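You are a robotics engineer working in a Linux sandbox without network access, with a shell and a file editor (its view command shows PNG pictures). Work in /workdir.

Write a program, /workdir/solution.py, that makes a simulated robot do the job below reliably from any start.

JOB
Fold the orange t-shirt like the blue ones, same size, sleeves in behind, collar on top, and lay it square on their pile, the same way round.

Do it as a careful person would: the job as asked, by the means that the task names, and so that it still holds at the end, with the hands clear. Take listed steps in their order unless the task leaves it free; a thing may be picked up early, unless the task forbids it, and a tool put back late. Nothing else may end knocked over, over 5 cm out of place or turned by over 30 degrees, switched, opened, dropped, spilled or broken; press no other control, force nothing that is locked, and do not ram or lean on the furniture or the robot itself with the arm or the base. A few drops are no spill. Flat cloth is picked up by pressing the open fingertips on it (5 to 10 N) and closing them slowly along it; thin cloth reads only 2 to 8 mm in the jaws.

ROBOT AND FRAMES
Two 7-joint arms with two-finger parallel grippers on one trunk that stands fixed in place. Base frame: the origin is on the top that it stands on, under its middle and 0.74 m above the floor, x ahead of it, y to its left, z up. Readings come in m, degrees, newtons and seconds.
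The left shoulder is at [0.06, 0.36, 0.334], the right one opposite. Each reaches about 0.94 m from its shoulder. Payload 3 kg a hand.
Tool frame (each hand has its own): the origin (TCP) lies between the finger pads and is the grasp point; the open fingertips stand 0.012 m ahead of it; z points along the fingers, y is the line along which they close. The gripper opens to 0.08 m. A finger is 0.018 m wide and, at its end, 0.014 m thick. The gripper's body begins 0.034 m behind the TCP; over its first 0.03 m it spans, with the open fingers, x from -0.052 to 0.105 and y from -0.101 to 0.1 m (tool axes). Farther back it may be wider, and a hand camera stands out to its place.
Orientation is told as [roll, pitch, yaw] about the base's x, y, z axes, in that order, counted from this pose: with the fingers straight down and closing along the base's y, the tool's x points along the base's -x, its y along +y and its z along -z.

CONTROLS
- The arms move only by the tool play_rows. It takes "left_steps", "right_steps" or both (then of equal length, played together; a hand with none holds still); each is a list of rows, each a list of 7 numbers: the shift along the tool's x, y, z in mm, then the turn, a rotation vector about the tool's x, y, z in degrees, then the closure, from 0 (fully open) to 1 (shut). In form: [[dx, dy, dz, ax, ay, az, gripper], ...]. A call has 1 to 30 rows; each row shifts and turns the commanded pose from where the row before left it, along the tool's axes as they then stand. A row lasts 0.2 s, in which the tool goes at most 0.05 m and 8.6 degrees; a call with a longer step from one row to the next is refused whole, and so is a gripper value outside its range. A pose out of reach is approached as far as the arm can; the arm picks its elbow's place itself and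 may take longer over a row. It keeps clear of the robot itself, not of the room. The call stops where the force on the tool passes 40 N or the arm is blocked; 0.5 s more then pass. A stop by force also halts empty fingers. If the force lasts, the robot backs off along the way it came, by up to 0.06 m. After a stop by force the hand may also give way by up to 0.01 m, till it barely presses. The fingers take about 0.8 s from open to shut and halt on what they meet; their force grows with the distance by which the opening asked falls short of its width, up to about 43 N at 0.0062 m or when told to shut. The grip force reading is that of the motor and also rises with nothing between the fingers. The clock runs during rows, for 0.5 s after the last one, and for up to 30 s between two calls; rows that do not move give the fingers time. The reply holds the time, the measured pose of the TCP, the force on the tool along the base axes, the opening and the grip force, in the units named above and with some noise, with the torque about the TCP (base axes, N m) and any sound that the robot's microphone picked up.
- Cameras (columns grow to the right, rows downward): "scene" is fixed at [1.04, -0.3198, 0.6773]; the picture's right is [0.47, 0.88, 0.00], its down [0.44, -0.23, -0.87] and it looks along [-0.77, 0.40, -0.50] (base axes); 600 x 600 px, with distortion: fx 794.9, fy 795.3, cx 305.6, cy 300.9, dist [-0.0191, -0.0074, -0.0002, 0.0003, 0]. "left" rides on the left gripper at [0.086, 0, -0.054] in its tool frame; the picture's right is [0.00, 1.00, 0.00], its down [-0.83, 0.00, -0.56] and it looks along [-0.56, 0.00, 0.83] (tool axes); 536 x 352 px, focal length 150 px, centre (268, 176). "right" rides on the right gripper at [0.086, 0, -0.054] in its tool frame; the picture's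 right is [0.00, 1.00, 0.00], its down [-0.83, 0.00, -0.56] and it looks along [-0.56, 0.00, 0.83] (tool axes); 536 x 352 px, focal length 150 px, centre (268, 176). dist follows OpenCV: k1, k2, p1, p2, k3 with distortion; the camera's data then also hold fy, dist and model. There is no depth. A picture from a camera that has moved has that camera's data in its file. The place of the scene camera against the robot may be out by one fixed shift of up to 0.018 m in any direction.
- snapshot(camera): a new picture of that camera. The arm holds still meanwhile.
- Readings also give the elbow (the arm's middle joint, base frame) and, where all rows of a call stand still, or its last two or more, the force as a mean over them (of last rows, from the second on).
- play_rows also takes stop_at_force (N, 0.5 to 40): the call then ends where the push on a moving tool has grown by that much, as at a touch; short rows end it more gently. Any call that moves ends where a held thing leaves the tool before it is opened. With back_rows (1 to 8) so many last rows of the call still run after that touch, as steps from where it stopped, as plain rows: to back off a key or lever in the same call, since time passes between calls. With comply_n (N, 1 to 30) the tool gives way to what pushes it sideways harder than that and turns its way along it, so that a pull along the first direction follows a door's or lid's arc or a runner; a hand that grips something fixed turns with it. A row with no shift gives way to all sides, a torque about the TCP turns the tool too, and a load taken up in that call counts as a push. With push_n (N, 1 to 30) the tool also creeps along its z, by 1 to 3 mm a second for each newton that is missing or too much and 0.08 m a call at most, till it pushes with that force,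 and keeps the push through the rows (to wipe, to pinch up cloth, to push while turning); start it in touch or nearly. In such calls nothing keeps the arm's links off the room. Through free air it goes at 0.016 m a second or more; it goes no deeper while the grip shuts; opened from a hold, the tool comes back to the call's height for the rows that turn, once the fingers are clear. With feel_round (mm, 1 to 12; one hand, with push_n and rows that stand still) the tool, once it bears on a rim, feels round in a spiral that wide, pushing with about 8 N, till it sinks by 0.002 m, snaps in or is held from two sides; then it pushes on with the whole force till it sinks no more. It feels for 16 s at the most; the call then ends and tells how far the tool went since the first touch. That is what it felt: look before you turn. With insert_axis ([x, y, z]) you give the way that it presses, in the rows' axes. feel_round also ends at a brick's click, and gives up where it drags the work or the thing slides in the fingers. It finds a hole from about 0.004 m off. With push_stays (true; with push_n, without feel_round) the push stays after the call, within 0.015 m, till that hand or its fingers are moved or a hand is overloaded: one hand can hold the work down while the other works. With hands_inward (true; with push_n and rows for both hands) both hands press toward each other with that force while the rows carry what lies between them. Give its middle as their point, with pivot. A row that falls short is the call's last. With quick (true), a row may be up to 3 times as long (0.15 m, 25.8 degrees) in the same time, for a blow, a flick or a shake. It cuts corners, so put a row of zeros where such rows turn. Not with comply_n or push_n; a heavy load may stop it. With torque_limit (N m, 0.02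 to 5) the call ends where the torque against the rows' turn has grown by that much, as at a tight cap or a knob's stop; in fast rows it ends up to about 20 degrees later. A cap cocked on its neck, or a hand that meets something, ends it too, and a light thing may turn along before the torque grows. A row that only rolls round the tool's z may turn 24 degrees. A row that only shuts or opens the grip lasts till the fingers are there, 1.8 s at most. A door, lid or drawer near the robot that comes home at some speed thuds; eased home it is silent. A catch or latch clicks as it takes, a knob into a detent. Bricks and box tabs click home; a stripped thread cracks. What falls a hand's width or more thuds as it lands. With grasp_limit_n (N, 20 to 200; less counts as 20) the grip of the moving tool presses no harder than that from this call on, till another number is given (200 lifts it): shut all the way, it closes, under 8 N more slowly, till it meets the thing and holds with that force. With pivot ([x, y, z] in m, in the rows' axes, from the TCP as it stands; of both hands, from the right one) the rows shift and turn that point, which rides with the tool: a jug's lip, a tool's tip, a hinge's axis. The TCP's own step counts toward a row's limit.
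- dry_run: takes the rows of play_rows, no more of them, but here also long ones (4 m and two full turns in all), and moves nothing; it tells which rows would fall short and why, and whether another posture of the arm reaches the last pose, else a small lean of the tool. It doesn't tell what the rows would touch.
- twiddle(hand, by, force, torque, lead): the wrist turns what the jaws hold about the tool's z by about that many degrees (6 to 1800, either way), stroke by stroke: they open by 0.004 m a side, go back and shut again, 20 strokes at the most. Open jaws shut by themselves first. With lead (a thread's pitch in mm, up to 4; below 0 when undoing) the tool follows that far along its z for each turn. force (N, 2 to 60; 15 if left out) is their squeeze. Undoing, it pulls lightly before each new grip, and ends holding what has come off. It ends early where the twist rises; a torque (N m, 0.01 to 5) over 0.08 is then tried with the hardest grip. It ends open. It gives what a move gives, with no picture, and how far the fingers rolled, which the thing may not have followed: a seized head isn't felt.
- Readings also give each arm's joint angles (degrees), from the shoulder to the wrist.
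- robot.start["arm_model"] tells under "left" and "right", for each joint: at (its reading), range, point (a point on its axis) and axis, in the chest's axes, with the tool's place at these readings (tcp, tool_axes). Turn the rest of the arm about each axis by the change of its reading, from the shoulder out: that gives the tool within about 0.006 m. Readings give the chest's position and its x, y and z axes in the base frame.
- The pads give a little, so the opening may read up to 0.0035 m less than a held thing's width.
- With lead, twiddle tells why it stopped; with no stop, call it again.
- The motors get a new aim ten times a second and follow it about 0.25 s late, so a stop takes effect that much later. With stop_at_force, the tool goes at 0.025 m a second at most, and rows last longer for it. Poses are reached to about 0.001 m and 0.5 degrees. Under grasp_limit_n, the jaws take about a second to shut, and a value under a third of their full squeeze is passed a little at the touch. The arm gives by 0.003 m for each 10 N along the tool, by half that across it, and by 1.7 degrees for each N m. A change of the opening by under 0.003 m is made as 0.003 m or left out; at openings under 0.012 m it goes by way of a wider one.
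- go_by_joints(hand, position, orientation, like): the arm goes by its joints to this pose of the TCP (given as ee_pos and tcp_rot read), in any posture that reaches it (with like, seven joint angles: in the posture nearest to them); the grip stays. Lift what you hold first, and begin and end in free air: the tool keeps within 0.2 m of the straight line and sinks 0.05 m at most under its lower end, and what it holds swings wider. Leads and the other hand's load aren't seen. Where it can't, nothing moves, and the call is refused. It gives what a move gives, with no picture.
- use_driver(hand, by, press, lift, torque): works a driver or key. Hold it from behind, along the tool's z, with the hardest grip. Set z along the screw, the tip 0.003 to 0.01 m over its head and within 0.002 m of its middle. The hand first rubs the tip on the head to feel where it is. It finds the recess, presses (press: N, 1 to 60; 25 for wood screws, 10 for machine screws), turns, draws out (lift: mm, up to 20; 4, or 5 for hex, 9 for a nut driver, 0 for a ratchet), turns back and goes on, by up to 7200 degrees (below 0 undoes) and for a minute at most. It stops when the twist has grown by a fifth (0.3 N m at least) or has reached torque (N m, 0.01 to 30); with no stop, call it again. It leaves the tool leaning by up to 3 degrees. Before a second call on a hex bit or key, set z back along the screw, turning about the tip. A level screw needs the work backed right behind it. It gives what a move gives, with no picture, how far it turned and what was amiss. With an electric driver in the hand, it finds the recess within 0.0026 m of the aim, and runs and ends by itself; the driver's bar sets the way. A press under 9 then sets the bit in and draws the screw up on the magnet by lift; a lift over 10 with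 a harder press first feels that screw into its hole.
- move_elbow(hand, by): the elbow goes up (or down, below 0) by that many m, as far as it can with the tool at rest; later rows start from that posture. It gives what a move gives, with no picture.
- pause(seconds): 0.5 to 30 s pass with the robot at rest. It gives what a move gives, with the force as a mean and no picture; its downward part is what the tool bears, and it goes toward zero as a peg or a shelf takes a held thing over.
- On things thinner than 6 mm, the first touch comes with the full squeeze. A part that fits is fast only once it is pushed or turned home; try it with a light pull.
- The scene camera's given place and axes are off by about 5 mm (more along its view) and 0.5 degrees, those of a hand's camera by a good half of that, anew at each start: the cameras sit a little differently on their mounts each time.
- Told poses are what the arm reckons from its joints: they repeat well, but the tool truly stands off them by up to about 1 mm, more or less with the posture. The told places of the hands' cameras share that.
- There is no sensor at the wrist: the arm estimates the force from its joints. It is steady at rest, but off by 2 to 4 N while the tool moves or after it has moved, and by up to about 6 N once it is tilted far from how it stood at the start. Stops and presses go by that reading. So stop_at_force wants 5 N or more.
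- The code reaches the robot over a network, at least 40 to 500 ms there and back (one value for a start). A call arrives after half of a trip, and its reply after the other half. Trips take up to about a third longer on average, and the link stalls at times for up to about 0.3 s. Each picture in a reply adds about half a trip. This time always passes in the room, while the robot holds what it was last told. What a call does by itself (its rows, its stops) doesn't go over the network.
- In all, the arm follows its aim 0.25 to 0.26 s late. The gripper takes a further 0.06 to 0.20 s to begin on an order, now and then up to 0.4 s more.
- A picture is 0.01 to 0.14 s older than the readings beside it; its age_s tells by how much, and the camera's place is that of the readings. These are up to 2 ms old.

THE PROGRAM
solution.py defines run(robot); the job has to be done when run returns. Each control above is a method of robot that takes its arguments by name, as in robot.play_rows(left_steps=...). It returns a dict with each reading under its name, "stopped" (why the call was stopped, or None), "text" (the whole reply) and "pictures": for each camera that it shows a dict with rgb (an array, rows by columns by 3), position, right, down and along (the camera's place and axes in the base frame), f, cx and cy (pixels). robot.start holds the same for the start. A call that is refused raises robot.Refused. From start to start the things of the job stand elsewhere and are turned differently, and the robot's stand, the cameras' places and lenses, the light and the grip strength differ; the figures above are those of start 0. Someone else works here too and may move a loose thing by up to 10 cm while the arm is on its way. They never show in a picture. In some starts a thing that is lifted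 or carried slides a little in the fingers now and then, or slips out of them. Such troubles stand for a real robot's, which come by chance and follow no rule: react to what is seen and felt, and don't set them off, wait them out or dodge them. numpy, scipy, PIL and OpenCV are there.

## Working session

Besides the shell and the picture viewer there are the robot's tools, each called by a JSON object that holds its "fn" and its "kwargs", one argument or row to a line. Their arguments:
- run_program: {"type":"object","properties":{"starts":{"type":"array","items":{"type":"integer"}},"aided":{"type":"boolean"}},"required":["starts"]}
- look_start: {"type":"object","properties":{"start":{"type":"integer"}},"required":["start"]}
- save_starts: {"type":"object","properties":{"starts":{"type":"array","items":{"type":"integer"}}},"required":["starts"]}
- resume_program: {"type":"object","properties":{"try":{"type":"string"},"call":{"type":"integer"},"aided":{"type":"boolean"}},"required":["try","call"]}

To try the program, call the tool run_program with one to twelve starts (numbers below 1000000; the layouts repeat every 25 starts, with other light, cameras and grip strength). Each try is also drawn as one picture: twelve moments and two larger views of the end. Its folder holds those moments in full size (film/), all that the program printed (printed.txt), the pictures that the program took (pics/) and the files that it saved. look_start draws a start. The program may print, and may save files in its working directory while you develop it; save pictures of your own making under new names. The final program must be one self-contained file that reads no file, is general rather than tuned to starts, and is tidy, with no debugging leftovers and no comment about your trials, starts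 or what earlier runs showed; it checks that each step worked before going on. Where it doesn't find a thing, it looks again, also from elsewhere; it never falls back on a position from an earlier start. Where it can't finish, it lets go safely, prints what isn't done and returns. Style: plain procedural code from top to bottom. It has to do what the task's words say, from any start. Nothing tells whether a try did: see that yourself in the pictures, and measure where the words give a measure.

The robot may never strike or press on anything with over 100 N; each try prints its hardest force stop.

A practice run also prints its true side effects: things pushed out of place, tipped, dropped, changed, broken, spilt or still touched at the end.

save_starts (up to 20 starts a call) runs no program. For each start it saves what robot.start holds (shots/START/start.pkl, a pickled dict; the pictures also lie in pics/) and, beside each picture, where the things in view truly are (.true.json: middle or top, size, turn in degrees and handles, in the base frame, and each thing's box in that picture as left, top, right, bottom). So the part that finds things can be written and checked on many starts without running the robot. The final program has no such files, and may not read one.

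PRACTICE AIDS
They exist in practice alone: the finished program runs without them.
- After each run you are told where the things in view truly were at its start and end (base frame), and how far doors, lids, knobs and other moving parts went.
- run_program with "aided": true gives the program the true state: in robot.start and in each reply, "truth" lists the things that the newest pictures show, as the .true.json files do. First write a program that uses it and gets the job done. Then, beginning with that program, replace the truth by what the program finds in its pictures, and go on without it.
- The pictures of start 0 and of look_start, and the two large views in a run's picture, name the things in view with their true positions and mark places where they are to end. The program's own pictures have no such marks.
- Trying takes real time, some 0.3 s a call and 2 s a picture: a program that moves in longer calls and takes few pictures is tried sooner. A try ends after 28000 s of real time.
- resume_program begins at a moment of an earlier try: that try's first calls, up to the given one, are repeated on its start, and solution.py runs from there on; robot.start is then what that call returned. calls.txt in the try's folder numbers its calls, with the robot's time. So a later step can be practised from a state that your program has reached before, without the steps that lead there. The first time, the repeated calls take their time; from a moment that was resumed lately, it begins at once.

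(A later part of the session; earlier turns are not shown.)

```bash
cd /workdir; cat src/p2_move.py src/p3_spread.py
```

```text
# ---------------------------------------------------------------- moving the arms
# A pose is [x, y, z, yaw, lean toward x, lean toward y, closure]; a stage holds a pose for one or both hands.

def on_table(along, across):
    """Base coordinates of a place along the table from the robot, and across it from the front edge."""
    return place(world["table"], np.stack([across, along], -1))


def closure(opening):
    return 1 - opening / 0.08


def axes(pose):
    lean = Rotation.from_rotvec([-pose[5], pose[4], 0], degrees=True)
    return (lean * Rotation.from_euler("z", pose[3], degrees=True)).as_matrix() @ DOWN


def take_measured_pose(hand):
    turn = Rotation.from_euler("xyz", world["reply"][hand + "_tcp_rot"], degrees=True)
    up = turn.apply([0, 0, 1])
    lean = unit(heading(up)) * np.degrees(np.arccos(min(up[2], 1.0)))
    yaw = heading((Rotation.from_rotvec([lean[1], -lean[0], 0], degrees=True) * turn).apply([1, 0, 0]))
    world[hand] = np.r_[world["reply"][hand + "_ee_pos"], wrap(yaw, world[hand][3]), lean, world[hand][6]]


def arm_line(hand, pose):
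    """Hand, flange, wrist and elbow of an arm that keeps its elbow up."""
    fingers = axes(pose)[:, 2]
    flange = pose[:3] - 0.207 * fingers - SHOULDER[hand]
    out = np.r_[unit(heading(flange)), 0]
    offset = out - (out @ fingers) * fingers
    wrist = flange - 0.088 * offset / np.linalg.norm(offset)
    span = np.linalg.norm(wrist)
    bend = np.arccos(np.clip((0.3266 ** 2 + span ** 2 - 0.3928 ** 2) / (2 * 0.3266 * span), -1, 1))
    tilt = np.arctan2(wrist @ out, wrist[2]) - bend
    elbow = 0.3266 * (np.sin(tilt) * out + [0, 0, np.cos(tilt)])
    return SHOULDER[hand] + np.array([flange + 0.03 * fingers, flange, wrist, elbow])


def behind(elbow):
    """How far the left elbow stands behind its shoulder, toward the wall."""
    return (elbow - SHOULDER["left"])[:2] @ unit(world["table"][2])


def room(hand, pose):
    """How far the arm is from being folded up or stretched, and the left elbow from the wall behind it."""
    wrist, elbow = arm_line(hand, pose)[2:]
    span = np.linalg.norm(wrist - SHOULDER[hand])
    return min(span - 0.25, 0.70 - span, 0.09 - behind(elbow) if hand == "left" else 1)


def between_arms(stage):
    """The least distance between the middle lines of both arms, less what the thick forearms need more."""
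    lines = [arm_line(hand, stage[hand]) for hand in HANDS]
    left, right = (np.vstack([line[:2], np.linspace(line[2], line[3], 9)]) for line in lines)
    more = np.r_[0, 0, np.full(9, FOREARM)]
    return np.min(np.linalg.norm(left[:, None] - right, axis=-1) - more[:, None] - more)


def lowest(pose, opening=0.055):
    """The lowest height of the TCP at which neither fingers nor hand bear on the table or the pile."""
    tips = [(x, y, 0.012) for x in (-0.009, 0.009) for y in np.linspace(-1, 1, 5) * (opening / 2 + 0.016)]
    parts = np.vstack([tips, UNDERSIDE]) @ axes(pose).T
    over_pile = off_pile(pose[:2] + parts[:, :2]) < 0.012 if "pile" in world else 0
    return np.max(PILE_TOP * over_pile - parts[:, 2]) + 0.0015


def reaching(hand, xy, z, yaw, grip=1, lean=(0, 0)):
    """The pose at this place, clear of the pile, that leans no more than the arm needs."""
    out = np.asarray(xy) - SHOULDER[hand][:2]
    way = unit(heading(out)) * (1 if np.linalg.norm(out) < 0.6 else -1)
    poses = [np.r_[xy, z, yaw, lean + more * way, grip] for more in range(0, 52, 2)]
    pose = next((pose for pose in poses if room(hand, pose) >= 0), max(poses, key=lambda pose: room(hand, pose)))
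    return changed(pose, z=max(z, lowest(pose) + 0.006))


def eased(stage):
    """The stage with the hands leaning no more than it takes to reach and to keep the arms apart."""
    start = {hand: reaching(hand, pose[:2], pose[2], pose[3], pose[6], pose[4:6]) for hand, pose in stage.items()}
    if len(stage) == 1 or between_arms(start) > APART:
        return start

    def leaning(leans):
        return {hand: np.r_[pose[:4], lean, pose[6]] for hand, lean in zip(HANDS, leans.reshape(2, 2)) for pose in [start[hand]]}

    def faults(leans):
        poses = leaning(leans)
        lacking = [APART + 0.003 - between_arms(poses)] + [-room(hand, pose) for hand, pose in poses.items()]
        lacking += [lowest(pose) + 0.003 - pose[2] for pose in poses.values()]
        return np.r_[(leans - np.r_[stage["left"][4:6], stage["right"][4:6]]) / 30, 300 * np.maximum(lacking, 0)]

    poses = leaning(optimize.least_squares(faults, np.r_[start["left"][4:6], start["right"][4:6]], x_scale=10, max_nfev=25).x)
    return {hand: changed(pose, z=max(pose[2], lowest(pose) + 0.002)) for hand, pose in poses.items()}


def changed(pose, xy=None, z=None, grip=None, turn=0):
    return np.r_[pose[:2] if xy is None else xy, pose[2] if z is None else z, pose[3] + turn, pose[4:6],
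                 pose[6] if grip is None else grip]


def as_rows(path):
    steps = {}
    for hand in path[0]:
        poses = [world[hand]] + [stage[hand] for stage in path]
        steps[hand + "_steps"] = [
            np.r_[1000 * axes(old).T @ (new - old)[:3], Rotation.from_matrix(axes(old).T @ axes(new)).as_rotvec(degrees=True),
                  np.clip(new[6], 0, 1)].tolist() for old, new in zip(poses, poses[1:])]
    return steps


def divide(stages, step):
    """The stages cut into rows, and the number of the stage that each row belongs to."""
    now = {hand: world[hand] for hand in HANDS if any(hand in stage for stage in stages)}
    path, owners = [], []
    for number, stage in enumerate(stages):
        change = {hand: stage.get(hand, now[hand]) - now[hand] for hand in now}
        count = max(max(np.linalg.norm(c[:3]) / step, (abs(c[3]) + np.linalg.norm(c[4:6])) / 8.4) for c in change.values())
        count = max(1, int(np.ceil(count)))
        path += [{hand: now[hand] + change[hand] * (k + 1) / count for hand in now} for k in range(count)]
        owners += [number] * count
        now = path[-1]
    return path, owners


def in_reach(stages):
    path = divide(stages, 0.2)[0]
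    path = path[(len(path) - 1) % 2::2] if len(path) > 30 else path
    try:
        text = world["robot"].dry_run(**as_rows(path[:30]))["text"]
    except world["robot"].Refused:
        return False
    log("dry", text[:230])  # DEBUG
    return "fall short" not in text


def safe_rows(path):
    """How many of these rows may be played in one go: only a few while the left elbow nears the wall.

    An elbow that has swung toward the wall is first raised back over its arm.
    """
    if "left" not in path[0]:
        return len(path)
    back = np.array([behind(arm_line("left", stage["left"])[3]) for stage in [world] + path])
    nearing = np.flatnonzero((back[1:] > 0.05) & (back[1:] > back[:-1] + 0.001))
    if not len(nearing) or nearing[0] > 3:
        return nearing[0] if len(nearing) else len(path)
    if behind(world["reply"]["left_elbow"]) > max(0.07, back[0] + 0.025):
        world["reply"] = world["robot"].move_elbow(hand="left", by=0.2)
        log("ELBOW", world["reply"]["left_elbow"], world["reply"]["left_joint angles"])  # DEBUG
    back += max(0, behind(world["reply"]["left_elbow"]) - back[0])
    return next((count for count in range(min(4, len(path))) if back[count + 1] > max(0.165, back[0])), min(4, len(path)))


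def move(stages, step=0.045):
    """Go through the stages in straight lines, as nearly as the arms can; tell whether the last was reached."""
    while stages:
        path, owners = divide(stages, step)
        count = safe_rows(path[:30])
        if count == 0:
            log("ABORT for elbow")  # DEBUG
            return False
        reply = world["reply"] = world["robot"].play_rows(**as_rows(path[:count]))
        world.update(path[count - 1])
        log("move t", reply["clock"], *[(h[0], reply[h + "_ee_pos"], np.round(world[h][3:6]).tolist(), reply[h + "_wrist_force"], reply[h + "_opening"]) for h in path[0]], "elb %.2f/%.2f" % (reply["left_elbow"][1] - reply["left_elbow"][0], 0.3 + 1.414 * behind(arm_line("left", world["left"])[3])), "j", *[np.round(reply[h + "_joint angles"]).astype(int)[[0, 1, 2, 6]].tolist() for h in HANDS], "ap %.3f" % between_arms(world), [l for l in reply["text"].split("\n") if not l.startswith(("left_", "right_", "chest", "clock", "left joints", "right joints", "hardest", "stops so"))])  # DEBUG
        astray = max(np.linalg.norm(reply[hand + "_ee_pos"] - world[hand][:3]) for hand in path[0])
        if reply["stopped"] or "out of reach" in reply["text"] or astray > 0.012:
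            for hand in path[0]:
                take_measured_pose(hand)
            misses = [max(np.linalg.norm((stage[hand] - world[hand])[:3]) for hand in stage) for stage in path[:count]]
            stages = stages[owners[np.argmin(misses)] + 1:]
            if min(misses) > (0.025 if stages else 0.012) or "out of reach" not in reply["text"] or "leant" in reply["text"]:
                log("ABORT")  # DEBUG
                return False
        else:
            stages = stages[owners[count]:] if count < len(path) else []
    return True


def rise(height=0.12):
    low = [hand for hand in HANDS if world[hand][2] < height]
    if low:
        move([{hand: raised(hand, world[hand], height) for hand in low}])


def photo(hand):
    picture = dict(world["robot"].snapshot(camera=hand)["pictures"][hand])
    picture["opening"] = world["reply"][hand + "_opening"]
    world["n"] = world.get("n", 0) + 1  # DEBUG
    pickle.dump({"pic": picture, "table": world["table"], "pile": world.get("pile")}, open("v%03d_%s_%s.pkl" % (world["n"], hand, world.get("tag", "")), "wb"))  # DEBUG
    log("photo", world["n"], hand, world.get("tag", ""))  # DEBUG
    return picture


def scene(tag):  # DEBUG
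    world["n"] = world.get("n", 0) + 1  # DEBUG
    pickle.dump({"pic": dict(world["robot"].snapshot(camera="scene")["pictures"]["scene"])}, open("v%03d_scene_%s.pkl" % (world["n"], tag), "wb"))  # DEBUG
# DEBUG
# DEBUG
def step_aside(hand):
    """Take the hand out of the other's way and view, by its joints where its shoulder has become twisted."""
    along, across, turn, mirror = (0.84, 0.22, 225, -1) if hand == "left" else (0.2, -0.38, 45, 1)
    pose = np.r_[on_table(along, across), 0.33, world["table"][2] - turn, 0, 0, 0]
    if np.linalg.norm((pose - world[hand])[:3]) > 0.01:
        move([{hand: pose}])
    if twisted(hand):
        shoulder = mirror * heading(pose[:2] - SHOULDER[hand][:2])
        try:
            world["reply"] = world["robot"].go_by_joints(
                hand=hand, position=pose[:3].tolist(), orientation=[0, 0, pose[3]],
                like=[shoulder, 25, 0, 90, 0, 65, shoulder - mirror * pose[3]])
            take_measured_pose(hand)
        except world["robot"].Refused:
            log("REFUSED")  # DEBUG
        log("UNWIND", hand, world["reply"]["clock"], world["reply"][hand + "_joint angles"], world["reply"]["stopped"])  # DEBUG


def twisted(hand):
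    return abs(world["reply"][hand + "_joint angles"][2]) > 55


def look(hand, xy, height):
    """A picture from this height straight above xy, or from as near to that as the arm gets."""
    other = "left" if hand == "right" else "right"
    rise()
    step_aside(other)
    if twisted(hand):
        step_aside(hand)
    yaw = world["table"][2] - (0 if hand == "right" else 225)
    for share in np.linspace(0, 1, 11):
        spot = xy + share * (on_table(0.3, 0.15) - xy)
        pose = np.r_[spot + 0.062 * unit(yaw), height - 0.08, yaw, 20 * unit(yaw), 0]
        if room(hand, pose) >= 0 and between_arms({hand: pose, other: world[other]}) > APART:
            break
    move([{hand: pose}])
    return photo(hand)


def look_at_pile():
    """Find the pile anew; tell whether it was found."""
    spots = [world["pile"]["frame"][:2]] if "pile" in world else []
    for spot in spots + [on_table(along, 0.25) for along in (0.55, 0.7, 0.4)]:
        for _ in range(2):
            picture = look("left", spot, 0.4)
            pile = find_pile(picture)
            if pile and np.linalg.norm(pile["frame"][:2] - spot) < 0.08:
                world["pile"] = pile
                log("pile", pile["frame"], pile["length"], pile["width"])  # DEBUG
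                return True
            rgb, seen = redraw(picture, PILE_TOP)
            blue = largest(is_blue(rgb) & seen)
            if area(blue) < 0.003:
                break
            spot = GRID[blue].mean(0)
    return False


def look_at_shirt(spot, height=0.5, thickness=0.004):
    """The shirt seen whole from above: first from over spot, then from elsewhere; None if it is not found."""
    for spot in [spot] + [on_table(along, 0.22) for along in (0.3, 0.5, 0.15)]:
        for _ in range(2):
            shirt = find_shirt(look("right", spot, height), surface(GRID) + thickness)
            if shirt is None:
                break
            if shirt["whole"]:
                return shirt
            spot, height = GRID[shirt["mask"]].mean(0), 0.53
    return None


# ---------------------------------------------------------------- touching the cloth

def touch_poses(hand, spots, yaw, opening, leans=(0, 10, -10, 20), turns=(0, 20, -20)):
    """The poses, best first, in which both fingertips would bear on the table or both on top of the pile."""
    found = []
    for (rank, xy), turn, lean in itertools.product(enumerate(spots), turns, leans):
        pose = np.r_[xy, 0, yaw + turn, lean * unit(yaw + turn), closure(opening)]
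        pose[2] = lowest(pose, opening)
        on_top = off_pile(xy + np.outer([1, -1], unit(yaw + turn + 90)) * (opening / 2 + 0.007)).max() < -0.008
        if pose[2] - PILE_TOP * on_top > 0.017 or local(world["table"], xy)[0] < 0.008 or np.linalg.norm(xy) < 0.08:
            continue
        if min(room(hand, pose), room(hand, changed(pose, z=pose[2] + 0.04))) > -0.004:
            found.append((rank + abs(turn) / 15 + abs(lean) / 12, pose))
    return [pose for _, pose in sorted(found, key=lambda entry: entry[0])]


def raised(hand, pose, z):
    return reaching(hand, pose[:2], z, pose[3], pose[6], pose[4:6])


def come_over(options):
    """Bring the hands over the first of their touch poses that the arms can reach together, and give these."""
    pairs = sorted(itertools.product(*(enumerate(poses) for poses in options.values())), key=lambda pair: sum(k for k, _ in pair))
    pairs = (dict(zip(options, (pose for _, pose in pair))) for pair in pairs[:2000])
    pairs = list(itertools.islice((pair for pair in pairs if len(pair) == 1 or between_arms(pair) > APART), 12))
    if not pairs:
        return None
    rise()
    for hand in HANDS:
        if hand not in options or twisted(hand):
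            step_aside(hand)
    high = eased({hand: changed(pose, z=0.17) for hand, pose in pairs[0].items()})
    for hand in HANDS[::-1]:
        if hand in high:
            move([{hand: high[hand]}])
    for low in pairs:
        over = eased({hand: changed(pose, z=pose[2] + 0.09) for hand, pose in low.items()})
        if in_reach([over, low]):
            return low if move([over]) else None
    return None


def press(low, force, thickness):
    """Sink in small steps till each hand bears on the cloth with this force or is at its lowest."""
    move([{hand: changed(pose, z=pose[2] + thickness + above) for hand, pose in low.items()} for above in (0.035, 0.02, 0.01)])
    free = {hand: world["reply"][hand + "_wrist_force"][2] for hand in low}
    left_to_go = {hand: world["reply"][hand + "_ee_pos"][2] - pose[2] for hand, pose in low.items()}
    sink = {hand: left_to_go[hand] - thickness for hand in low}
    while sink:
        move([{hand: changed(world[hand], z=world[hand][2] - by) for hand, by in sink.items()}], step=0.005)
        left_to_go = {hand: left_to_go[hand] - by for hand, by in sink.items()}
        sink = {hand: min(0.002, rest) for hand, rest in left_to_go.items()
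                if rest > 0.0005 and world["reply"][hand + "_wrist_force"][2] - free[hand] < force}
        if world["reply"]["stopped"]:
            sink = {hand: by for hand, by in sink.items() if hand + " hand" not in world["reply"]["text"]}


def holding(hands):
    return all(world["reply"][hand + "_opening"] > 0.0009 for hand in hands)


def let_go(opening=0.05):
    shut = [hand for hand in HANDS if world[hand][6] > closure(opening)]
    if shut:
        move([{hand: changed(world[hand], grip=closure(opening)) for hand in shut}])


def still_there(shirt, low):
    """Whether the hands over their spots see the cloth as it was seen before."""
    for hand, pose in low.items():
        rgb, seen = redraw(photo(hand), surface(GRID) + 0.006)
        near = seen & (np.linalg.norm(GRID - pose[:2], axis=-1) < 0.045)
        now, before = is_orange(rgb) & near, shirt["mask"] & near
        log("still there", hand, float((now & before).sum() / max(1, (now | before).sum())))  # DEBUG
        if (now & before).sum() < 0.5 * (now | before).sum():
            return False
    return True


def pinch(low, thickness=0.003):
    """Pick up the cloth under the hands; where one gets none, let go again and tell so."""
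    press(low, 4.0, thickness)
    for _ in range(3):
        if move([{hand: changed(world[hand], grip=1) for hand in low}]):
            break
        move([{hand: changed(world[hand], z=world[hand][2] + 0.001, grip=closure(0.03)) for hand in low}])
    if holding(low) and all(world["reply"][hand + "_opening"] < 0.025 for hand in low):
        return True
    let_go()
    return False


def slide(low, stages, thickness):
    """Press the open hands on the cloth and push it through the stages, at the height where they bear on it."""
    press(low, 3.0, thickness)
    move([{hand: changed(pose, z=world[hand][2]) for hand, pose in stage.items()} for stage in stages], step=0.02)


def both(middle, along, gap, z, splay=(0, 0), tilt=0):
    """A stage with the shut hands gap apart round middle; along is the heading from the right to the left."""
    way, lean = unit(along), tilt * unit(along - 90)
    return eased({"left": np.r_[middle + gap / 2 * way, z, along - 180, lean + splay[0] * way, 1],
                  "right": np.r_[middle - gap / 2 * way, z, along, lean - splay[1] * way, 1]})


def carry(frame, gap, way, splay=(0, 0), step=0.035, tilt=0):
    """Take both hands along a way of points (a, z) on the axis of a frame, the left hand on the frame's right."""
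    points = np.vstack([along_path(way, step - 0.001), way[-1]])[1:]
    return move([both(place(frame, (a, 0)), frame[2] - 90, gap, z, splay, tilt) for a, z in points], step=0.045)
# ---------------------------------------------------------------- spreading the shirt

def free_lane(reach, across):
    """How far along the table a thing may lie that reaches so far toward the pile at these places across it."""
    along = np.arange(0.1, 0.33 + reach, 0.005)
    blocked = off_pile(on_table(*np.meshgrid(along, across))).min(0) <= 0
    return along[np.argmax(blocked)] - reach if blocked.any() else 0.33


def hands_for(first, second):
    """The two places as (right hand's, left hand's), or None if the arms would have to cross."""
    for right, left in ((first, second), (second, first)):
        if 8 < heading(left - right) < 165 and np.linalg.norm(left - right) > 0.2:
            return right, left
    return None


def choose_corners(shirt, flat, held):
    """Pairs of corners to lift the shirt by, best first, each with the kind of hold that it gives."""
    rim, across = outline(shirt["mask"]), world["table"][2]
    choices = []
    if flat is not None:
        ab = local(flat, rim)
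        hem = {side: rim[np.argmax(side * ab[:, 1] - ab[:, 0])] for side in (1, -1)}
        facing = flat[2] if shirt["print"] is not None else flat[2] + 180
        if abs(wrap(facing - across)) < 45:
            side = 1 if abs(wrap(flat[2] - across)) < 90 else -1
            choices.append((3, hem[side], rim[np.argmax(side * ab[:, 1] + 0.6 * ab[:, 0])], "side"))
        choices.append((2, hem[1], hem[-1], "hem"))
    for first, second in itertools.combinations(corners(shirt["mask"]), 2):
        score = hem_score(shirt, first, second)
        if held is not None and local(world["table"], [first, second])[:, 0].min() < held:
            score -= 0.3
        if score > 0.66 and area(shirt["mask"]) > 0.05:
            choices.append((1 + score, first, second, "hem"))
        choices.append((np.linalg.norm(second - first), first, second, "tips"))
    choices.sort(key=lambda choice: -choice[0])
    log("choices", *[np.r_[c[0], c[1], c[2]] for c in choices[:3]])  # DEBUG
    return [(*hands_for(first, second), hold) for _, first, second, hold in choices if hands_for(first, second)]


def corner_poses(shirt, right, left, inset):
    options = {}
    for hand, corner, other in (("left", left, right), ("right", right, left)):
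        spots = [pinch_spot(shirt["mask"], corner, other, inset + more) for more in (0, 0.01, 0.02)]
        options[hand] = touch_poses(hand, spots, heading(left - right) - 180 * (hand == "left"), 0.055)
    return options


def push_into_the_open(shirt):
    """Slide the shirt toward the place where both hands get at it best."""
    depth = depth_in(shirt["mask"]) - 1 * (off_pile(GRID) < 0.06)
    spot = GRID[np.unravel_index(np.argmax(depth), depth.shape)]
    shift = on_table(free_lane(0.18, (0.05, 0.15, 0.25)), 0.17) - GRID[shirt["mask"]].mean(0)
    shift *= min(1, 0.12 / np.linalg.norm(shift))
    low = come_over({"right": touch_poses("right", [spot], 90, 0.06, (0,))})
    if low:
        slide(low, [{"right": changed(low["right"], spot + shift)}], 0.016)


def stretch(middle, along, gap, z):
    """Draw the hands apart till the cloth between them is just taut; give their distance."""
    def pull():
        return (np.array(world["reply"]["right_wrist_force"]) - world["reply"]["left_wrist_force"])[:2] @ unit(along)

    slack = np.clip(pull(), -2, 2)
    while gap < 0.5 and holding(HANDS):
        gap += 0.016
        if not move([both(middle, along, gap, z)]):
            break
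        log("pull", gap, pull() - slack)  # DEBUG
        if pull() - slack > 6:
            return gap - 0.008
    return gap


def lay_out(hold):
    """Lift what the hands hold, pull it taut and trail it across the table to the front edge.

    Held by two tips, the shirt only needs to show its lower end, which is laid beside the pile.
    """
    across = world["table"][2]
    gap = max(0.2, np.linalg.norm((world["left"] - world["right"])[:2]) - 0.005)
    middle, high = on_table(0.27, 0.2), 0.5
    rise(0.13)
    move([both(middle, across - 90, gap, high)])
    gap = stretch(middle, across - 90, gap, high)
    scene("hang")  # DEBUG
    if hold == "tips":
        lane = max(free_lane(0.21, (0.1, 0.15, 0.2, 0.25)), gap / 2 + 0.02)
        way = [(0.31, 0.47), (0.28, 0.4), (0.15, 0.27), (0.05, 0.19), (0.075, 0.13), (0.07, 0.07)]
    else:
        lane = max(free_lane(0.26, (0.3, 0.35, 0.4)), 0.295, gap / 2 + 0.13)
        way = [(0.465, 0.46), (0.405, 0.39), (0.23, 0.205), (0.045, 0.021)]
    frame = np.r_[on_table(lane, 0), across]
    log("lane", float(lane), hold, gap)  # DEBUG
    move([both(place(frame, (way[0][0], 0)), across - 90, gap, way[0][1])])
    scene("start")  # DEBUG
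    carry(frame, gap, way)
    let_go()


def spread():
    """Lay the shirt flat on its front with the hem at the table's edge; give what is seen and its frame."""
    held, inset, pushed = None, 0.021, False
    for _ in range(10):
        world["tag"] = "spread"  # DEBUG
        shirt = look_at_shirt(on_table(0.29, 0.23))
        if shirt is None:
            return None
        frame, agreed = fit_flat(shirt["mask"])
        log("shirt", area(shirt["mask"]), shirt["print"], frame, float(agreed))  # DEBUG
        flat = frame if agreed > 0.8 else None
        face_down = shirt["print"] is None and abs(wrap(frame[2] - world["table"][2])) < 20
        if face_down and agreed > 0.86 and area(shirt["mask"]) > 0.11:
            world["collar"] = frame[2]
            return dict(shirt, frame=frame)
        if world.get("lays", 0) >= LAYS: return None  # DEBUG
        for right, left, hold in choose_corners(shirt, flat, held)[:5 if pushed else 1]:
            low = come_over(corner_poses(shirt, right, left, inset))
            log("spots", right, left, hold, low)  # DEBUG
            if low:
                break
        else:
            push_into_the_open(shirt)
            pushed = True
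            continue
        world["tag"] = "raw_hover"  # DEBUG
        if not still_there(shirt, low):
            continue
        if pinch(low):
            lay_out(hold)
            held, inset, pushed = None if hold == "hem" else 0.1, 0.021, False
            world["lays"] = world.get("lays", 0) + 1  # DEBUG
        else:
            inset += 0.01
    return None
```

```bash
cd /workdir; cat src/p4_fold.py src/p9_run.py
```

```text
# ---------------------------------------------------------------- folding

def sleeve_spots(mask, frame, side):
    """Places to pinch the end of a sleeve, best first."""
    rim = local(frame, outline(mask))
    tip, spots = np.max(side * rim[rim[:, 0] > 0.18, 1]), []
    for inset, share in sorted(itertools.product((0.02, 0.035, 0.05, 0.065), (0.5, 0.25, 0.8)), key=lambda p: p[0] + abs(p[1] - 0.5) / 9):
        b = side * (tip - inset)
        spots.append((np.interp(share, (0, 1), span(mask, frame, b, 0.23, 0.42)), b))
    log("sleeve", side, float(tip), np.array(spots[0]))  # DEBUG
    return [place(frame, spot) for spot in spots if np.isfinite(spot).all()]


def hem_spots(mask, frame, side):
    """Places to pinch a corner of the hem, best first."""
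    spots = []
    for inset in (0.013, 0.023, 0.033):
        b = side * (side_at(mask, frame, 0.035, side) - inset)
        spots.append((span(mask, frame, b - side * 0.015, -0.04, 0.1)[0] + 0.025, b))
    return [place(frame, spot) for spot in spots if np.isfinite(spot).all()]


def fold_beside(hand, frame, side):
    """How far from the shirt's middle this hand sees the fold of what it holds."""
    rgb, seen = redraw(photo(hand), 0.012)
    ab = local(frame, GRID[ndimage.binary_opening(is_orange(rgb) & seen, iterations=2)])
    beside = np.abs(ab[:, 0] - local(frame, world[hand][:2])[0]) < 0.03
    return np.max(side * ab[beside, 1], initial=0)


def turn_over(spots, frame, side, line):
    """Pinch at the spots (hand: places) and turn that cloth onto the back, till its fold lies at b = side * line."""
    yaws = {"left": frame[2] - 180, "right": frame[2]}
    low = come_over({hand: touch_poses(hand, spots[hand], yaws[hand], 0.04, turns=(0, 20, -20, -45, -70, -90)) for hand in spots})
    log("side", side, line, low)  # DEBUG
    if low is None or not pinch(low):
        return False
    inward = -side * unit(frame[2] - 90)
    radius = {hand: max(0.02, side * local(frame, pose[:2])[1] - line - SIDE_SHORT) for hand, pose in low.items()}
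    move([{hand: reaching(hand, pose[:2] + radius[hand] * (1 - np.cos(np.pi * share)) * inward,
                          pose[2] + share * (0.045 - pose[2]) + 0.7 * radius[hand] * np.sin(np.pi * share),
                          pose[3] + share * (yaws[hand] - pose[3]))
           for hand, pose in low.items()} for share in np.linspace(0.1, 1, 10)])
    for hand in low:
        for _ in range(3):
            world["tag"] = "raw_fold"  # DEBUG
            more = min(2 * (fold_beside(hand, frame, side) - line), 0.06 + side * local(frame, world[hand][:2])[1])
            log("more", hand, float(more), local(frame, world[hand][:2]))  # DEBUG
            if more < 0.008:
                break
            move([{hand: reaching(hand, world[hand][:2] + more * inward, 0.045, yaws[hand])}], step=0.02)
    move([{hand: reaching(hand, world[hand][:2], 0.024, yaws[hand]) for hand in low}])
    held = holding(low)
    let_go(0.04)
    return held


def draw_in(frame, goal):
    """Slide the shirt with both hands on its folded side till its frame lies at goal."""
    def arrived(pose):
        return changed(pose, place(goal, local(frame, pose[:2])), turn=goal[2] - frame[2])

    options = {}
    for hand, places, yaw in (("left", (0.28, 0.26, 0.24), frame[2] - 180), ("right", (0.085, 0.06), frame[2])):
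        poses = touch_poses(hand, [place(frame, (a, -0.045)) for a in places], yaw, 0.04, (0, 10, -10, 20, -20), (0,))
        options[hand] = [pose for pose in poses if min(room(hand, p) for p in np.linspace(pose, arrived(pose), 7)) >= 0]
    low = come_over(options)
    log("draw", low)  # DEBUG
    if low:
        slide(low, [{hand: arrived(pose) for hand, pose in low.items()}], 0.005)


def fold_near_side(shirt):
    """Fold the side toward the robot's middle with both hands, then draw the shirt in so that its far side lies open."""
    mask, frame, line = shirt["mask"], shirt["frame"], world["pile"]["width"] / 2 - LINE_IN
    if not turn_over({"left": sleeve_spots(mask, frame, -1), "right": hem_spots(mask, frame, -1)}, frame, -1, line):
        return None
    world["tag"] = "first"  # DEBUG
    look_at_shirt(place(frame, (0.21, 0)), 0.45)  # DEBUG
    lane = np.clip(free_lane(0.25, np.arange(0.02, 0.4, 0.04)), 0.165, 0.19)
    goal = np.r_[on_table(lane, 0.025), world["table"][2]]
    for _ in range(3):
        draw_in(frame, goal)
        world["tag"] = "near"  # DEBUG
        shirt = look_at_shirt(place(goal, (0.21, 0)), 0.45)
        if shirt is None:
            return None
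        frame, agreed = fit_flat(shirt["mask"], [goal[2]], (1,))
        edge = np.array([side_at(shirt["mask"], frame, a, -1) for a in (0.04, 0.12, 0.2, 0.28, 0.36)])
        off = local(goal, place(frame, [(0, 0), (0.33, 0)])) - [(0, 0), (0.33, 0)]
        log("near edge", edge, frame, float(agreed), "lane", float(lane), "off", off)  # DEBUG
        if np.abs(off[:, 0]).max() < 0.02 and np.abs(off[:, 1]).max() < 0.03:
            break
    return dict(shirt, frame=frame) if agreed > 0.75 and np.all(np.abs(edge - line) < 0.025) else None


def fold_far_side(shirt):
    """Fold the other side with the right hand: first the hem's corner, then the sleeve."""
    frame, line = shirt["frame"], world["pile"]["width"] / 2 - LINE_IN
    for spots in (hem_spots, sleeve_spots):
        if not turn_over({"right": spots(shirt["mask"], frame, 1)}, frame, 1, line):
            return None
        world["tag"] = "strip" if spots is sleeve_spots else "corner"  # DEBUG
        shirt = look_at_shirt(place(frame, (0.21, 0)), 0.45, 0.008)
        if shirt is None:
            return None
    log("edges", np.array([[side_at(shirt["mask"], frame, a, s) for a in (0.04, 0.12, 0.2, 0.28, 0.36)] for s in (-1, 1)]))  # DEBUG
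    return squared(shirt, frame[2], 0.41, 0.05)


def squared(shirt, toward, length, leeway):
    """The shirt with the frame of its middle, if it is a rectangle of the pile's width and this length; else None."""
    frame, long, wide = box(shirt["mask"], toward)
    out = beyond(frame, long, wide, outline(shirt["mask"]))
    log("box", frame, long, wide, "out", out.max(), "in", out.min(), np.array(bounds(shirt["mask"], frame[2])[1:]))  # DEBUG
    if abs(long - length) > leeway or abs(wide - world["pile"]["width"]) > 0.035 or out.max() > 0.03:
        return None
    world["collar"] = frame[2]
    return dict(shirt, frame=frame)


def end_poses(shirt, inset, opening):
    """Touch poses for both hands, level with each other, on the corners at the end away from the collar."""
    mask, frame = shirt["mask"], shirt["frame"]
    end = np.nanmax([span(mask, frame, b, -0.26, 0)[0] for b in (-0.055, 0, 0.055)])
    sides = np.array([side * side_at(mask, frame, end + 0.03, side) for side in (1, -1)])
    spots = np.c_[[end + inset] * 2, sides.mean() + np.array([1, -1]) * max(0.067, np.ptp(sides) / 2 - 0.022)]
    spots[:, 0] += max(0, 0.01 - local(world["table"], place(frame, spots))[:, 0].min())
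    yaw = wrap(2 * (frame[2] - 90), 90) / 2
    spots = sorted(place(frame, spots), key=lambda spot: -spot @ unit(yaw))
    return {hand: touch_poses(hand, [spot], yaw - 180 * (hand == "left"), opening, (-6, -3, -9, 0, -12, 6), (0,))
            for hand, spot in zip(HANDS, spots)}


def grasp_frame():
    """The frame between the hands, with the left one on its right, their distance and their outward leans."""
    line = (world["left"] - world["right"])[:2]
    splay = world["left"][4:6] @ unit(heading(line)), -world["right"][4:6] @ unit(heading(line))
    return np.r_[(world["left"] + world["right"])[:2] / 2, heading(line) + 90], np.linalg.norm(line), splay


def fold_in_half(strip):
    """Lift the hem, look where that has drawn the shoulders, and lay it just short of them."""
    low = come_over(end_poses(strip, 0.003, 0.05))
    log("half", low)  # DEBUG
    if low is None or not pinch(low, 0.005):
        return None
    hem, gap, splay = grasp_frame()
    length = bounds(strip["mask"], hem[2])[1]
    carry(hem, gap, [(0, 0.02), (-0.01, 0.1), (-0.02, 0.2)], splay)
    world["tag"] = "raw_up"  # DEBUG
    rgb, seen = redraw(photo("left"), 0.008)
    cloth = largest(is_orange(rgb) & seen & (np.abs(local(hem, GRID)[..., 1]) < 0.17))
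    ab = local(hem, GRID[cloth])
    top = np.max(ab[:, 0], initial=0)
    if not holding(HANDS) or top < 0.2:
        carry(hem, gap, [(-0.02, 0.2), (0.05, 0.06)], splay)
        return None
    hem[:2] = place(hem, (0, ab[np.abs(ab[:, 0] - top + 0.07) < 0.03, 1].mean()))
    end = top - max(0.028, 2 * world["pile"]["length"] - length + HALF_SHORT)
    log("top", top, end, length, ab[np.abs(ab[:, 0] - top + 0.07) < 0.03, 1].mean())  # DEBUG
    carry(hem, gap, [(-0.02, 0.2), (end - 0.19, 0.185), (end - 0.09, 0.125), (end - 0.025, 0.065), (end, 0.035)], splay, 0.03)
    let_go(0.04)
    world["tag"] = "packet"  # DEBUG
    packet = look_at_shirt(place(hem, (top - 0.11, 0)), 0.38, 0.015)
    return packet and squared(packet, hem[2], world["pile"]["length"] - 0.025, 0.025)


def turn_round(packet):
    """Turn the packet on the table till its folded end lies away from the front edge."""
    lanes = np.arange(0.23, 0.155, -0.005)
    lane = next((lane for lane in lanes if off_pile(on_table(lane, 0.15)) > 0.165), lanes[-1])
    goal = np.r_[on_table(lane, 0.15), world["table"][2] - 175]
    for _ in range(3):
        turn = 1.1 * (goal[2] - packet["frame"][2])
        low = come_over({"right": touch_poses("right", [packet["frame"][:2]], 120 - turn / 2, 0.08, (0,))})
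        if low is None:
            return None
        slide(low, [{"right": changed(low["right"], goal[:2], turn=by)} for by in (0, turn)], 0.016)
        world["collar"] = goal[2]
        world["tag"] = "turned"  # DEBUG
        packet = look_at_shirt(goal[:2], 0.38, 0.015)
        packet = packet and squared(packet, goal[2], world["pile"]["length"] - 0.025, 0.025)
        if packet is None or abs(packet["frame"][2] - goal[2]) < 25:
            return packet
    return None


def lay_on_pile(packet):
    """Lift the packet by its folded end and trail it over the pile from the collar end, so that it turns face up."""
    world["tag"] = "pile"  # DEBUG
    if not look_at_pile():
        return None
    low = come_over(end_poses(packet, 0.007, 0.06))
    log("stack", low)  # DEBUG
    if low is None or not pinch(low, 0.009):
        return None
    fold, gap, splay = grasp_frame()
    gap += 0.004
    carry(fold, gap, [(0, 0.02), (0, 0.08), (-0.04, 0.17), (-0.06, 0.28)], splay, 0.045)
    pile = world["pile"]["frame"].copy()
    pile[2] = world["collar"] = wrap(pile[2], world["table"][2])
    start, goal = np.r_[grasp_frame()[0], 0], np.r_[place(pile, (-0.04, 0)), pile[2], TILT]
    way = np.array([(-0.04, 0.275), (0.125, 0.255), (0.13, 0.225), (0.095, 0.18), (-0.05, 0.055), (-0.087, 0.03)]) + [0, PILE_TOP]
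    if move([both(frame[:2], frame[2] - 90, gap, 0.32, splay, frame[3]) for frame in np.linspace(start, goal, 9)]):
        carry(pile, gap, way, splay, tilt=TILT)
    let_go(0.04)
    return packet if lies_neatly() else None


def lies_neatly():
    """Whether the shirt lies square on the pile, print up and in the middle."""
    pile = world["pile"]
    world["tag"] = "end"  # DEBUG
    shirt = find_shirt(look("left", pile["frame"][:2], 0.4), PILE_TOP + 0.008)
    if shirt is None or shirt["print"] is None:
        return False
    rim = local(pile["frame"], outline(shirt["mask"]))
    proud = np.r_[rim.max(0), -rim.min(0)] - np.tile([pile["length"], pile["width"]], 2) / 2
    frame, length, width = box(shirt["mask"], pile["frame"][2])
    log("END proud", proud, "box", local(pile["frame"], frame[:2]), frame[2] - pile["frame"][2], length, width, "out", beyond(frame, length, width, outline(shirt["mask"])).max(), "print", local(frame, shirt["print"]))  # DEBUG
    return True


def shake_out():
    """Lift the shirt by its collar end, so that its folds fall open, and put it down on the table."""
    world["tag"] = "shake"  # DEBUG
    shirt = look_at_shirt(on_table(0.29, 0.23), thickness=0.01)
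    if shirt is None:
        return
    frame = bounds(shirt["mask"], world["collar"])[0]
    neck = span(shirt["mask"], frame, 0, 0, 0.3)[1]
    spots = [place(frame, (neck - inset, 0)) for inset in (0.01, 0.02, 0.035, 0.05, 0.08)]
    for hand, yaw in (("right", 110), ("left", -70)):
        low = come_over({hand: touch_poses(hand, spots, wrap(2 * frame[2], 2 * yaw) / 2, 0.04)})
        if low and pinch(low, 0.008):
            lane = free_lane(0.15, (0.1, 0.2, 0.3))
            way = [(low[hand][:2], 0.3), (on_table(0.3, 0.2), 0.55)]
            way += [(on_table(lane, across), z) for across, z in ((0.3, 0.47), (0.27, 0.4), (0.14, 0.27), (0.05, 0.18), (0.07, 0.07))]
            move([{hand: reaching(hand, xy, z, low[hand][3])} for xy, z in way])
            let_go()
            return


def begin(robot):
    """Take stock of the hands, the table and the pile; tell whether both of these were found."""
    world.clear()
    world.update(robot=robot, reply=robot.start, table=np.array([0.0, 0.0, 135.0]))
    if "left_ee_pos" not in robot.start: world["reply"] = robot.pause(seconds=0.5)  # DEBUG
    for hand, yaw in zip(HANDS, (-90, 90)):
        world[hand] = np.r_[0, 0, 0, yaw, 0, 0, max(0, closure(world["reply"][hand + "_opening"]))]
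        take_measured_pose(hand)
    world["table"] = np.r_[0.388 * unit(-45), 135]
    table = find_table(look("right", on_table(0.29, 0.23), 0.5))
    log("table", table)
    world["table"] = table
    return look_at_pile()


LAYS = 9
TILT = 30
SIDE_SHORT = 0.016
LINE_IN = 0.004
HALF_SHORT = 0.005
ATTEMPTS = 1
def run(robot):
    begin(robot)
    for attempt in range(ATTEMPTS):
        if attempt:
            shake_out()
        shirt = spread()
        for step in (fold_near_side, fold_far_side, fold_in_half, turn_round, lay_on_pile):
            if shirt is None:
                break
            log("STEP", step.__name__, world["reply"]["clock"])
            shirt = step(shirt)
        let_go()
        log("RESULT", shirt is not None, world["reply"]["clock"])
        if shirt is not None:
            break
    rise()
```

```bash
cd /workdir; cat dev/ed.py dev/off.py dev/brief.sh dev/mk.py dev/close.py dev/sheet.py; cat src/x6.py; ls runs | tail -20
```

```text
def sub(p,old,new):
    p='/workdir/src/'+p; s=open(p).read(); assert s.count(old)==1,(p,old,s.count(old)); open(p,'w').write(s.replace(old,new))
def between(p,a,b,new):
    p='/workdir/src/'+p; s=open(p).read(); i=s.index(a); j=s.index(b,i) if b else len(s); open(p,'w').write(s[:i]+new+s[j:])
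import sys,glob,pickle,re,numpy as np,cv2
sys.path.insert(0,'/workdir')
import solution as S
from solution import *
S.log=lambda *a:None
def files(run,rx,start='*'):
    fs=glob.glob(f'/workdir/runs/{run}_start{start}/v*.pkl')
    return sorted([f for f in fs if re.search(rx,f.split('/')[-1])],key=lambda f:(f.split('/')[-2][:3],int(f.split('/')[-2].split('start')[1]),f))
def load(f):
    D=pickle.load(open(f,'rb')); S.world.update(table=D['table'])
    if D.get('pile') is not None: S.world['pile']=D['pile']
    return D['pic']
def name(f): return f.split('/')[-2].replace('_start','/')+' '+f.split('/')[-1][1:4]
np.set_printoptions(precision=3,suppress=True,linewidth=200)
#!/bin/bash
# brief.sh RUN regex [starts]
run=$1; rx=$2; shift 2
for d in $( [ $# -gt 0 ] && for s in "$@"; do echo runs/${run}_start$s; done || ls -dv runs/${run}_start* ); do echo "== ${d##*_}"; grep -E "$rx" $d/log.txt | sed 's/np.float64//g' | cut -c1-${W:-170}; done
import sys,pickle,glob,subprocess,numpy as np
# mk.py RUNDIR tag expfile : builds solution.py for a resume; prints the call number of that picture
d,tag,exp=sys.argv[1:4]; k=int(sys.argv[4]) if len(sys.argv)>4 else 0
f=sorted(glob.glob(f'/workdir/runs/{d}/v*{tag}.pkl'))[k]; D=pickle.load(open(f,'rb')); n=int(f.split('/v')[-1][:3])
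snaps=[l.split()[0] for l in open(f'/workdir/runs/{d}/calls.txt') if 'snapshot' in l]
p=D['pile']
head=f'''
def resume(robot):
    world.clear()
    world.update(robot=robot, reply=robot.pause(seconds=0.5), table=np.array({D['table'].tolist()}))
    world["pile"] = dict(frame=np.array({p['frame'].tolist()}), length={float(p['length'])}, width={float(p['width'])})
    for hand, yaw in zip(HANDS, (-90, 90)):
        world[hand] = np.r_[0, 0, 0, yaw, 0, 0, max(0, closure(world["reply"][hand + "_opening"]))]
        take_measured_pose(hand)


def finish():
    world["tag"] = "end"
    picture = look("left", world["pile"]["frame"][:2], 0.4)
    rgb, seen = redraw(picture, 0.052)
    f, l, w = box(largest(is_orange(rgb) & seen), world["pile"]["frame"][2])
    log("END", local(world["pile"]["frame"], f[:2]), f[2] - world["pile"]["frame"][2], l, w)
    for t in world["robot"].snapshot(camera="left").get("truth", []):
        log("TRUTH", t)

'''
open('/workdir/src/_exp.py','w').write(head+open('/workdir/src/'+exp).read())
subprocess.run(['/workdir/src/build.sh','_exp.py']); print(f,'call',snaps[n-1])
import sys,os,re,pickle
sys.path.insert(0,'/workdir/dev')
from viz import *
# close.py run tagregex size cols [starts] : close-ups centred on the orange (maps) or crops (scene)
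run,rx,size,mc=sys.argv[1],sys.argv[2],int(sys.argv[3]),int(sys.argv[4])
dirs=[f'/workdir/runs/{run}_start{s}' for s in sys.argv[5:]] or sorted(glob.glob(f'/workdir/runs/{run}_start*'),key=lambda d:int(d.split('start')[-1]))
H=float(os.environ.get('H',0.17)); ims=[]
for d in dirs:
    fs=[f for f in sorted(glob.glob(d+'/v*.pkl')) if re.search(rx,os.path.basename(f))]
    if os.environ.get('SEL'): fs=eval('fs[%s]'%os.environ['SEL'])
    row=[]
    for f in fs:
        D=pickle.load(open(f,'rb')); p=D['pic']
        if 'scene' in f or 'raw' in f:
            c=[int(x) for x in os.environ.get('CROP','0,600,0,600').split(',')]
            im=p['rgb'][...,::-1]
            if 'scene' in f: im=im[c[2]:c[3],c[0]:c[1]]
            im=cv2.resize(im,(size,int(size*im.shape[0]/im.shape[1])),interpolation=cv2.INTER_AREA)
        else:
            end='end' in f; z=0.055 if end else 0.01
            if end: O,T=D['pile']['frame'][:2],D['pile']['frame'][2]
            else:
                T=135; big=frame(p,np.array([0.35,0.05]),T,-0.35,0.35,0.35,0.005,z,0).astype(float)
                m=(big[...,2]>1.35*big[...,1])&(big[...,2]>1.9*big[...,0]); r,c=np.nonzero(m)
                O=np.array([0.35,0.05])+(0.35-(r.min()+r.max())/2*0.005)*unit(135)+((c.min()+c.max())/2*0.005-0.35)*unit(45)
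            res=2*H/size; im=np.ascontiguousarray(frame(p,O,T,-H,H,H,res,z,0))
            if end:
                w,l=0.189/2/res,0.229/2/res; cv2.rectangle(im,(int(size/2-w),int(size/2-l)),(int(size/2+w),int(size/2+l)),(255,255,255),1)
        im=np.ascontiguousarray(im); cv2.putText(im,d.split('_')[-1][5:]+' '+os.path.basename(f)[1:-4],(4,14),0,0.45,(255,255,255),1); row.append(im)
    if not os.environ.get('FLOW') and row:
        while len(row)%mc: row.append(np.zeros_like(row[0]))
    ims+=row
cv2.imwrite('/workdir/my/a.png',tile(ims,mc))
import sys,os,re
sys.path.insert(0,'/workdir/dev')
from viz import *
# usage: sheet.py run tagregex res [maxcols] [starts...]  -> my/a.png ; one row per start; table frame (up = away from edge, right = +u)
run,rx,res=sys.argv[1],sys.argv[2],float(sys.argv[3]); mc=int(sys.argv[4]) if len(sys.argv)>4 else 4
u0,u1,v0,v1=[float(x) for x in os.environ.get('WIN','0.0,0.66,-0.43,0.15').split(',')]
dirs=[f'/workdir/runs/{run}_start{s}' for s in sys.argv[5:]] or sorted(glob.glob(f'/workdir/runs/{run}_start*'),key=lambda d:int(d.split('start')[-1]))
ims=[]
for d in dirs:
    fs=[f for f in sorted(glob.glob(d+'/v*.pkl')) if re.search(rx,os.path.basename(f))]
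    sel=os.environ.get('SEL')
    if sel: fs=eval('fs[%s]'%sel)
    row=[]
    for f in fs:
        p=load(f); w=int((u1-u0)/res)
        if 'raw' in f or 'scene' in f:
            im=p['rgb'][...,::-1]; im=cv2.resize(im,(w,int(w*im.shape[0]/im.shape[1])),interpolation=cv2.INTER_AREA)
        else:
            O=(u0+u1)/2*unit(45); im=frame(p,O,135,v0,v1,(u1-u0)/2,res,float(os.environ.get('Z',0.004)),0)
            for gu in np.arange(np.ceil(u0/0.1)*0.1,u1,0.1):
                for gv in np.arange(np.ceil(v0/0.1)*0.1,v1,0.1):
                    cv2.drawMarker(im,(int(round((gu-u0)/res)),int(round((v1-gv)/res))),(255,255,255),cv2.MARKER_CROSS,5,1)
        im=np.ascontiguousarray(im); cv2.putText(im,d.split('_')[-1][5:]+' '+os.path.basename(f)[1:-4],(4,14),0,0.45,(255,255,255),1); row.append(im)
    if not os.environ.get('FLOW') and row:
        while len(row)%mc: row.append(np.zeros_like(row[0]))
    ims+=row
cv2.imwrite('/workdir/my/a.png',tile(ims,mc))
def half1(strip):
    frame, length, _ = bounds(strip["mask"], strip["frame"][2])
    frame = strip["frame"]
    low_end, top = span(strip["mask"], frame, 0, -0.26, 0)[0], local(frame, outline(strip["mask"]))[:, 0].max()
    b = np.mean([side * side_at(strip["mask"], frame, low_end + 0.03, side) for side in (1, -1)])
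    if ACROSS:
        low = come_over({"right": touch_poses("right", [place(frame, (low_end + 0.02, b))], frame[2], OPEN, (0,), (0,))})
    else:
        low = come_over({"right": touch_poses("right", [place(frame, (low_end + 0.003, b))], frame[2] - 90, OPEN, (0,), (0,))})
    pinch(low, 0.005)
    pose = low["right"]
    goal = place(frame, (top - (0.045 if ACROSS else 0.03), 0))
    radius = np.linalg.norm(goal - pose[:2]) / 2
    stages = [{"right": reaching("right", pose[:2] + (goal - pose[:2]) * (1 - np.cos(np.pi * s)) / 2, pose[2] + s * (0.035 - pose[2]) + 0.72 * radius * np.sin(np.pi * s), pose[3])} for s in np.linspace(0, 1, 13)[1:]]
    move(stages[:6]); scene("s_up"); move(stages[6:])
    let_go(OPEN)
    world["tag"] = "s_packet"
    packet = look_at_shirt(place(frame, (0.1, 0)), 0.38, 0.015)
    return squared(packet, frame[2], 0.2, 0.1) or dict(packet, frame=box(packet["mask"], frame[2])[0])

def transfer1(packet, hand):
    frame = packet["frame"]
    end = span(packet["mask"], frame, 0, -0.26, 0)[0]
    yaw = frame[2] - 90 if hand == "left" else frame[2] + 90
    low = come_over({hand: touch_poses(hand, [place(frame, (end + 0.007, 0))], yaw, 0.06, (0,), (0,))})
    pinch(low, 0.009)
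    pile = world["pile"]["frame"].copy(); pile[2] = wrap(pile[2], 135)
    last = yaw - 180 + pile[2] - frame[2]
    xy = low[hand][:2]
    move([{hand: reaching(hand, xy + a * unit(frame[2]), z, yaw)} for a, z in ((0, 0.08), (0.03, 0.17), (0.04, 0.28))])
    move([{hand: reaching(hand, place(pile, (-0.04, 0)), 0.32, last)}])
    way = np.array([(0.125, 0.255), (0.13, 0.225), (0.095, 0.18), (-0.05, 0.055), (-0.087, 0.03)]) + [0, PILE_TOP]
    move([{hand: reaching(hand, place(pile, (way[0][0], 0)), way[0][1], last)}])
    scene("s_over")
    move([{hand: reaching(hand, place(pile, (a, 0)), z, last)} for a, z in way[1:]], step=0.035)
    let_go(0.04)
    lies_neatly()

def run(robot):
    resume(robot)
    world["tag"] = "s0"
    strip = squared(find_shirt(photo("right"), surface(GRID) + 0.008), 135, 0.41, 0.05)
    transfer1(half1(strip), "left")
ACROSS, OPEN = True, 0.06
LAYS = 9
TILT = 30
SIDE_SHORT = 0.016
LINE_IN = 0.004
HALF_SHORT = 0.005
040_start46
041_start15
042_start7
043_start38
044_start33
044_start35
044_start46
045_start25
045_start26
045_start28
045_start29
045_start32
045_start33
045_start36
045_start38
045_start40
045_start42
045_start46
045_start47
046_start42
```

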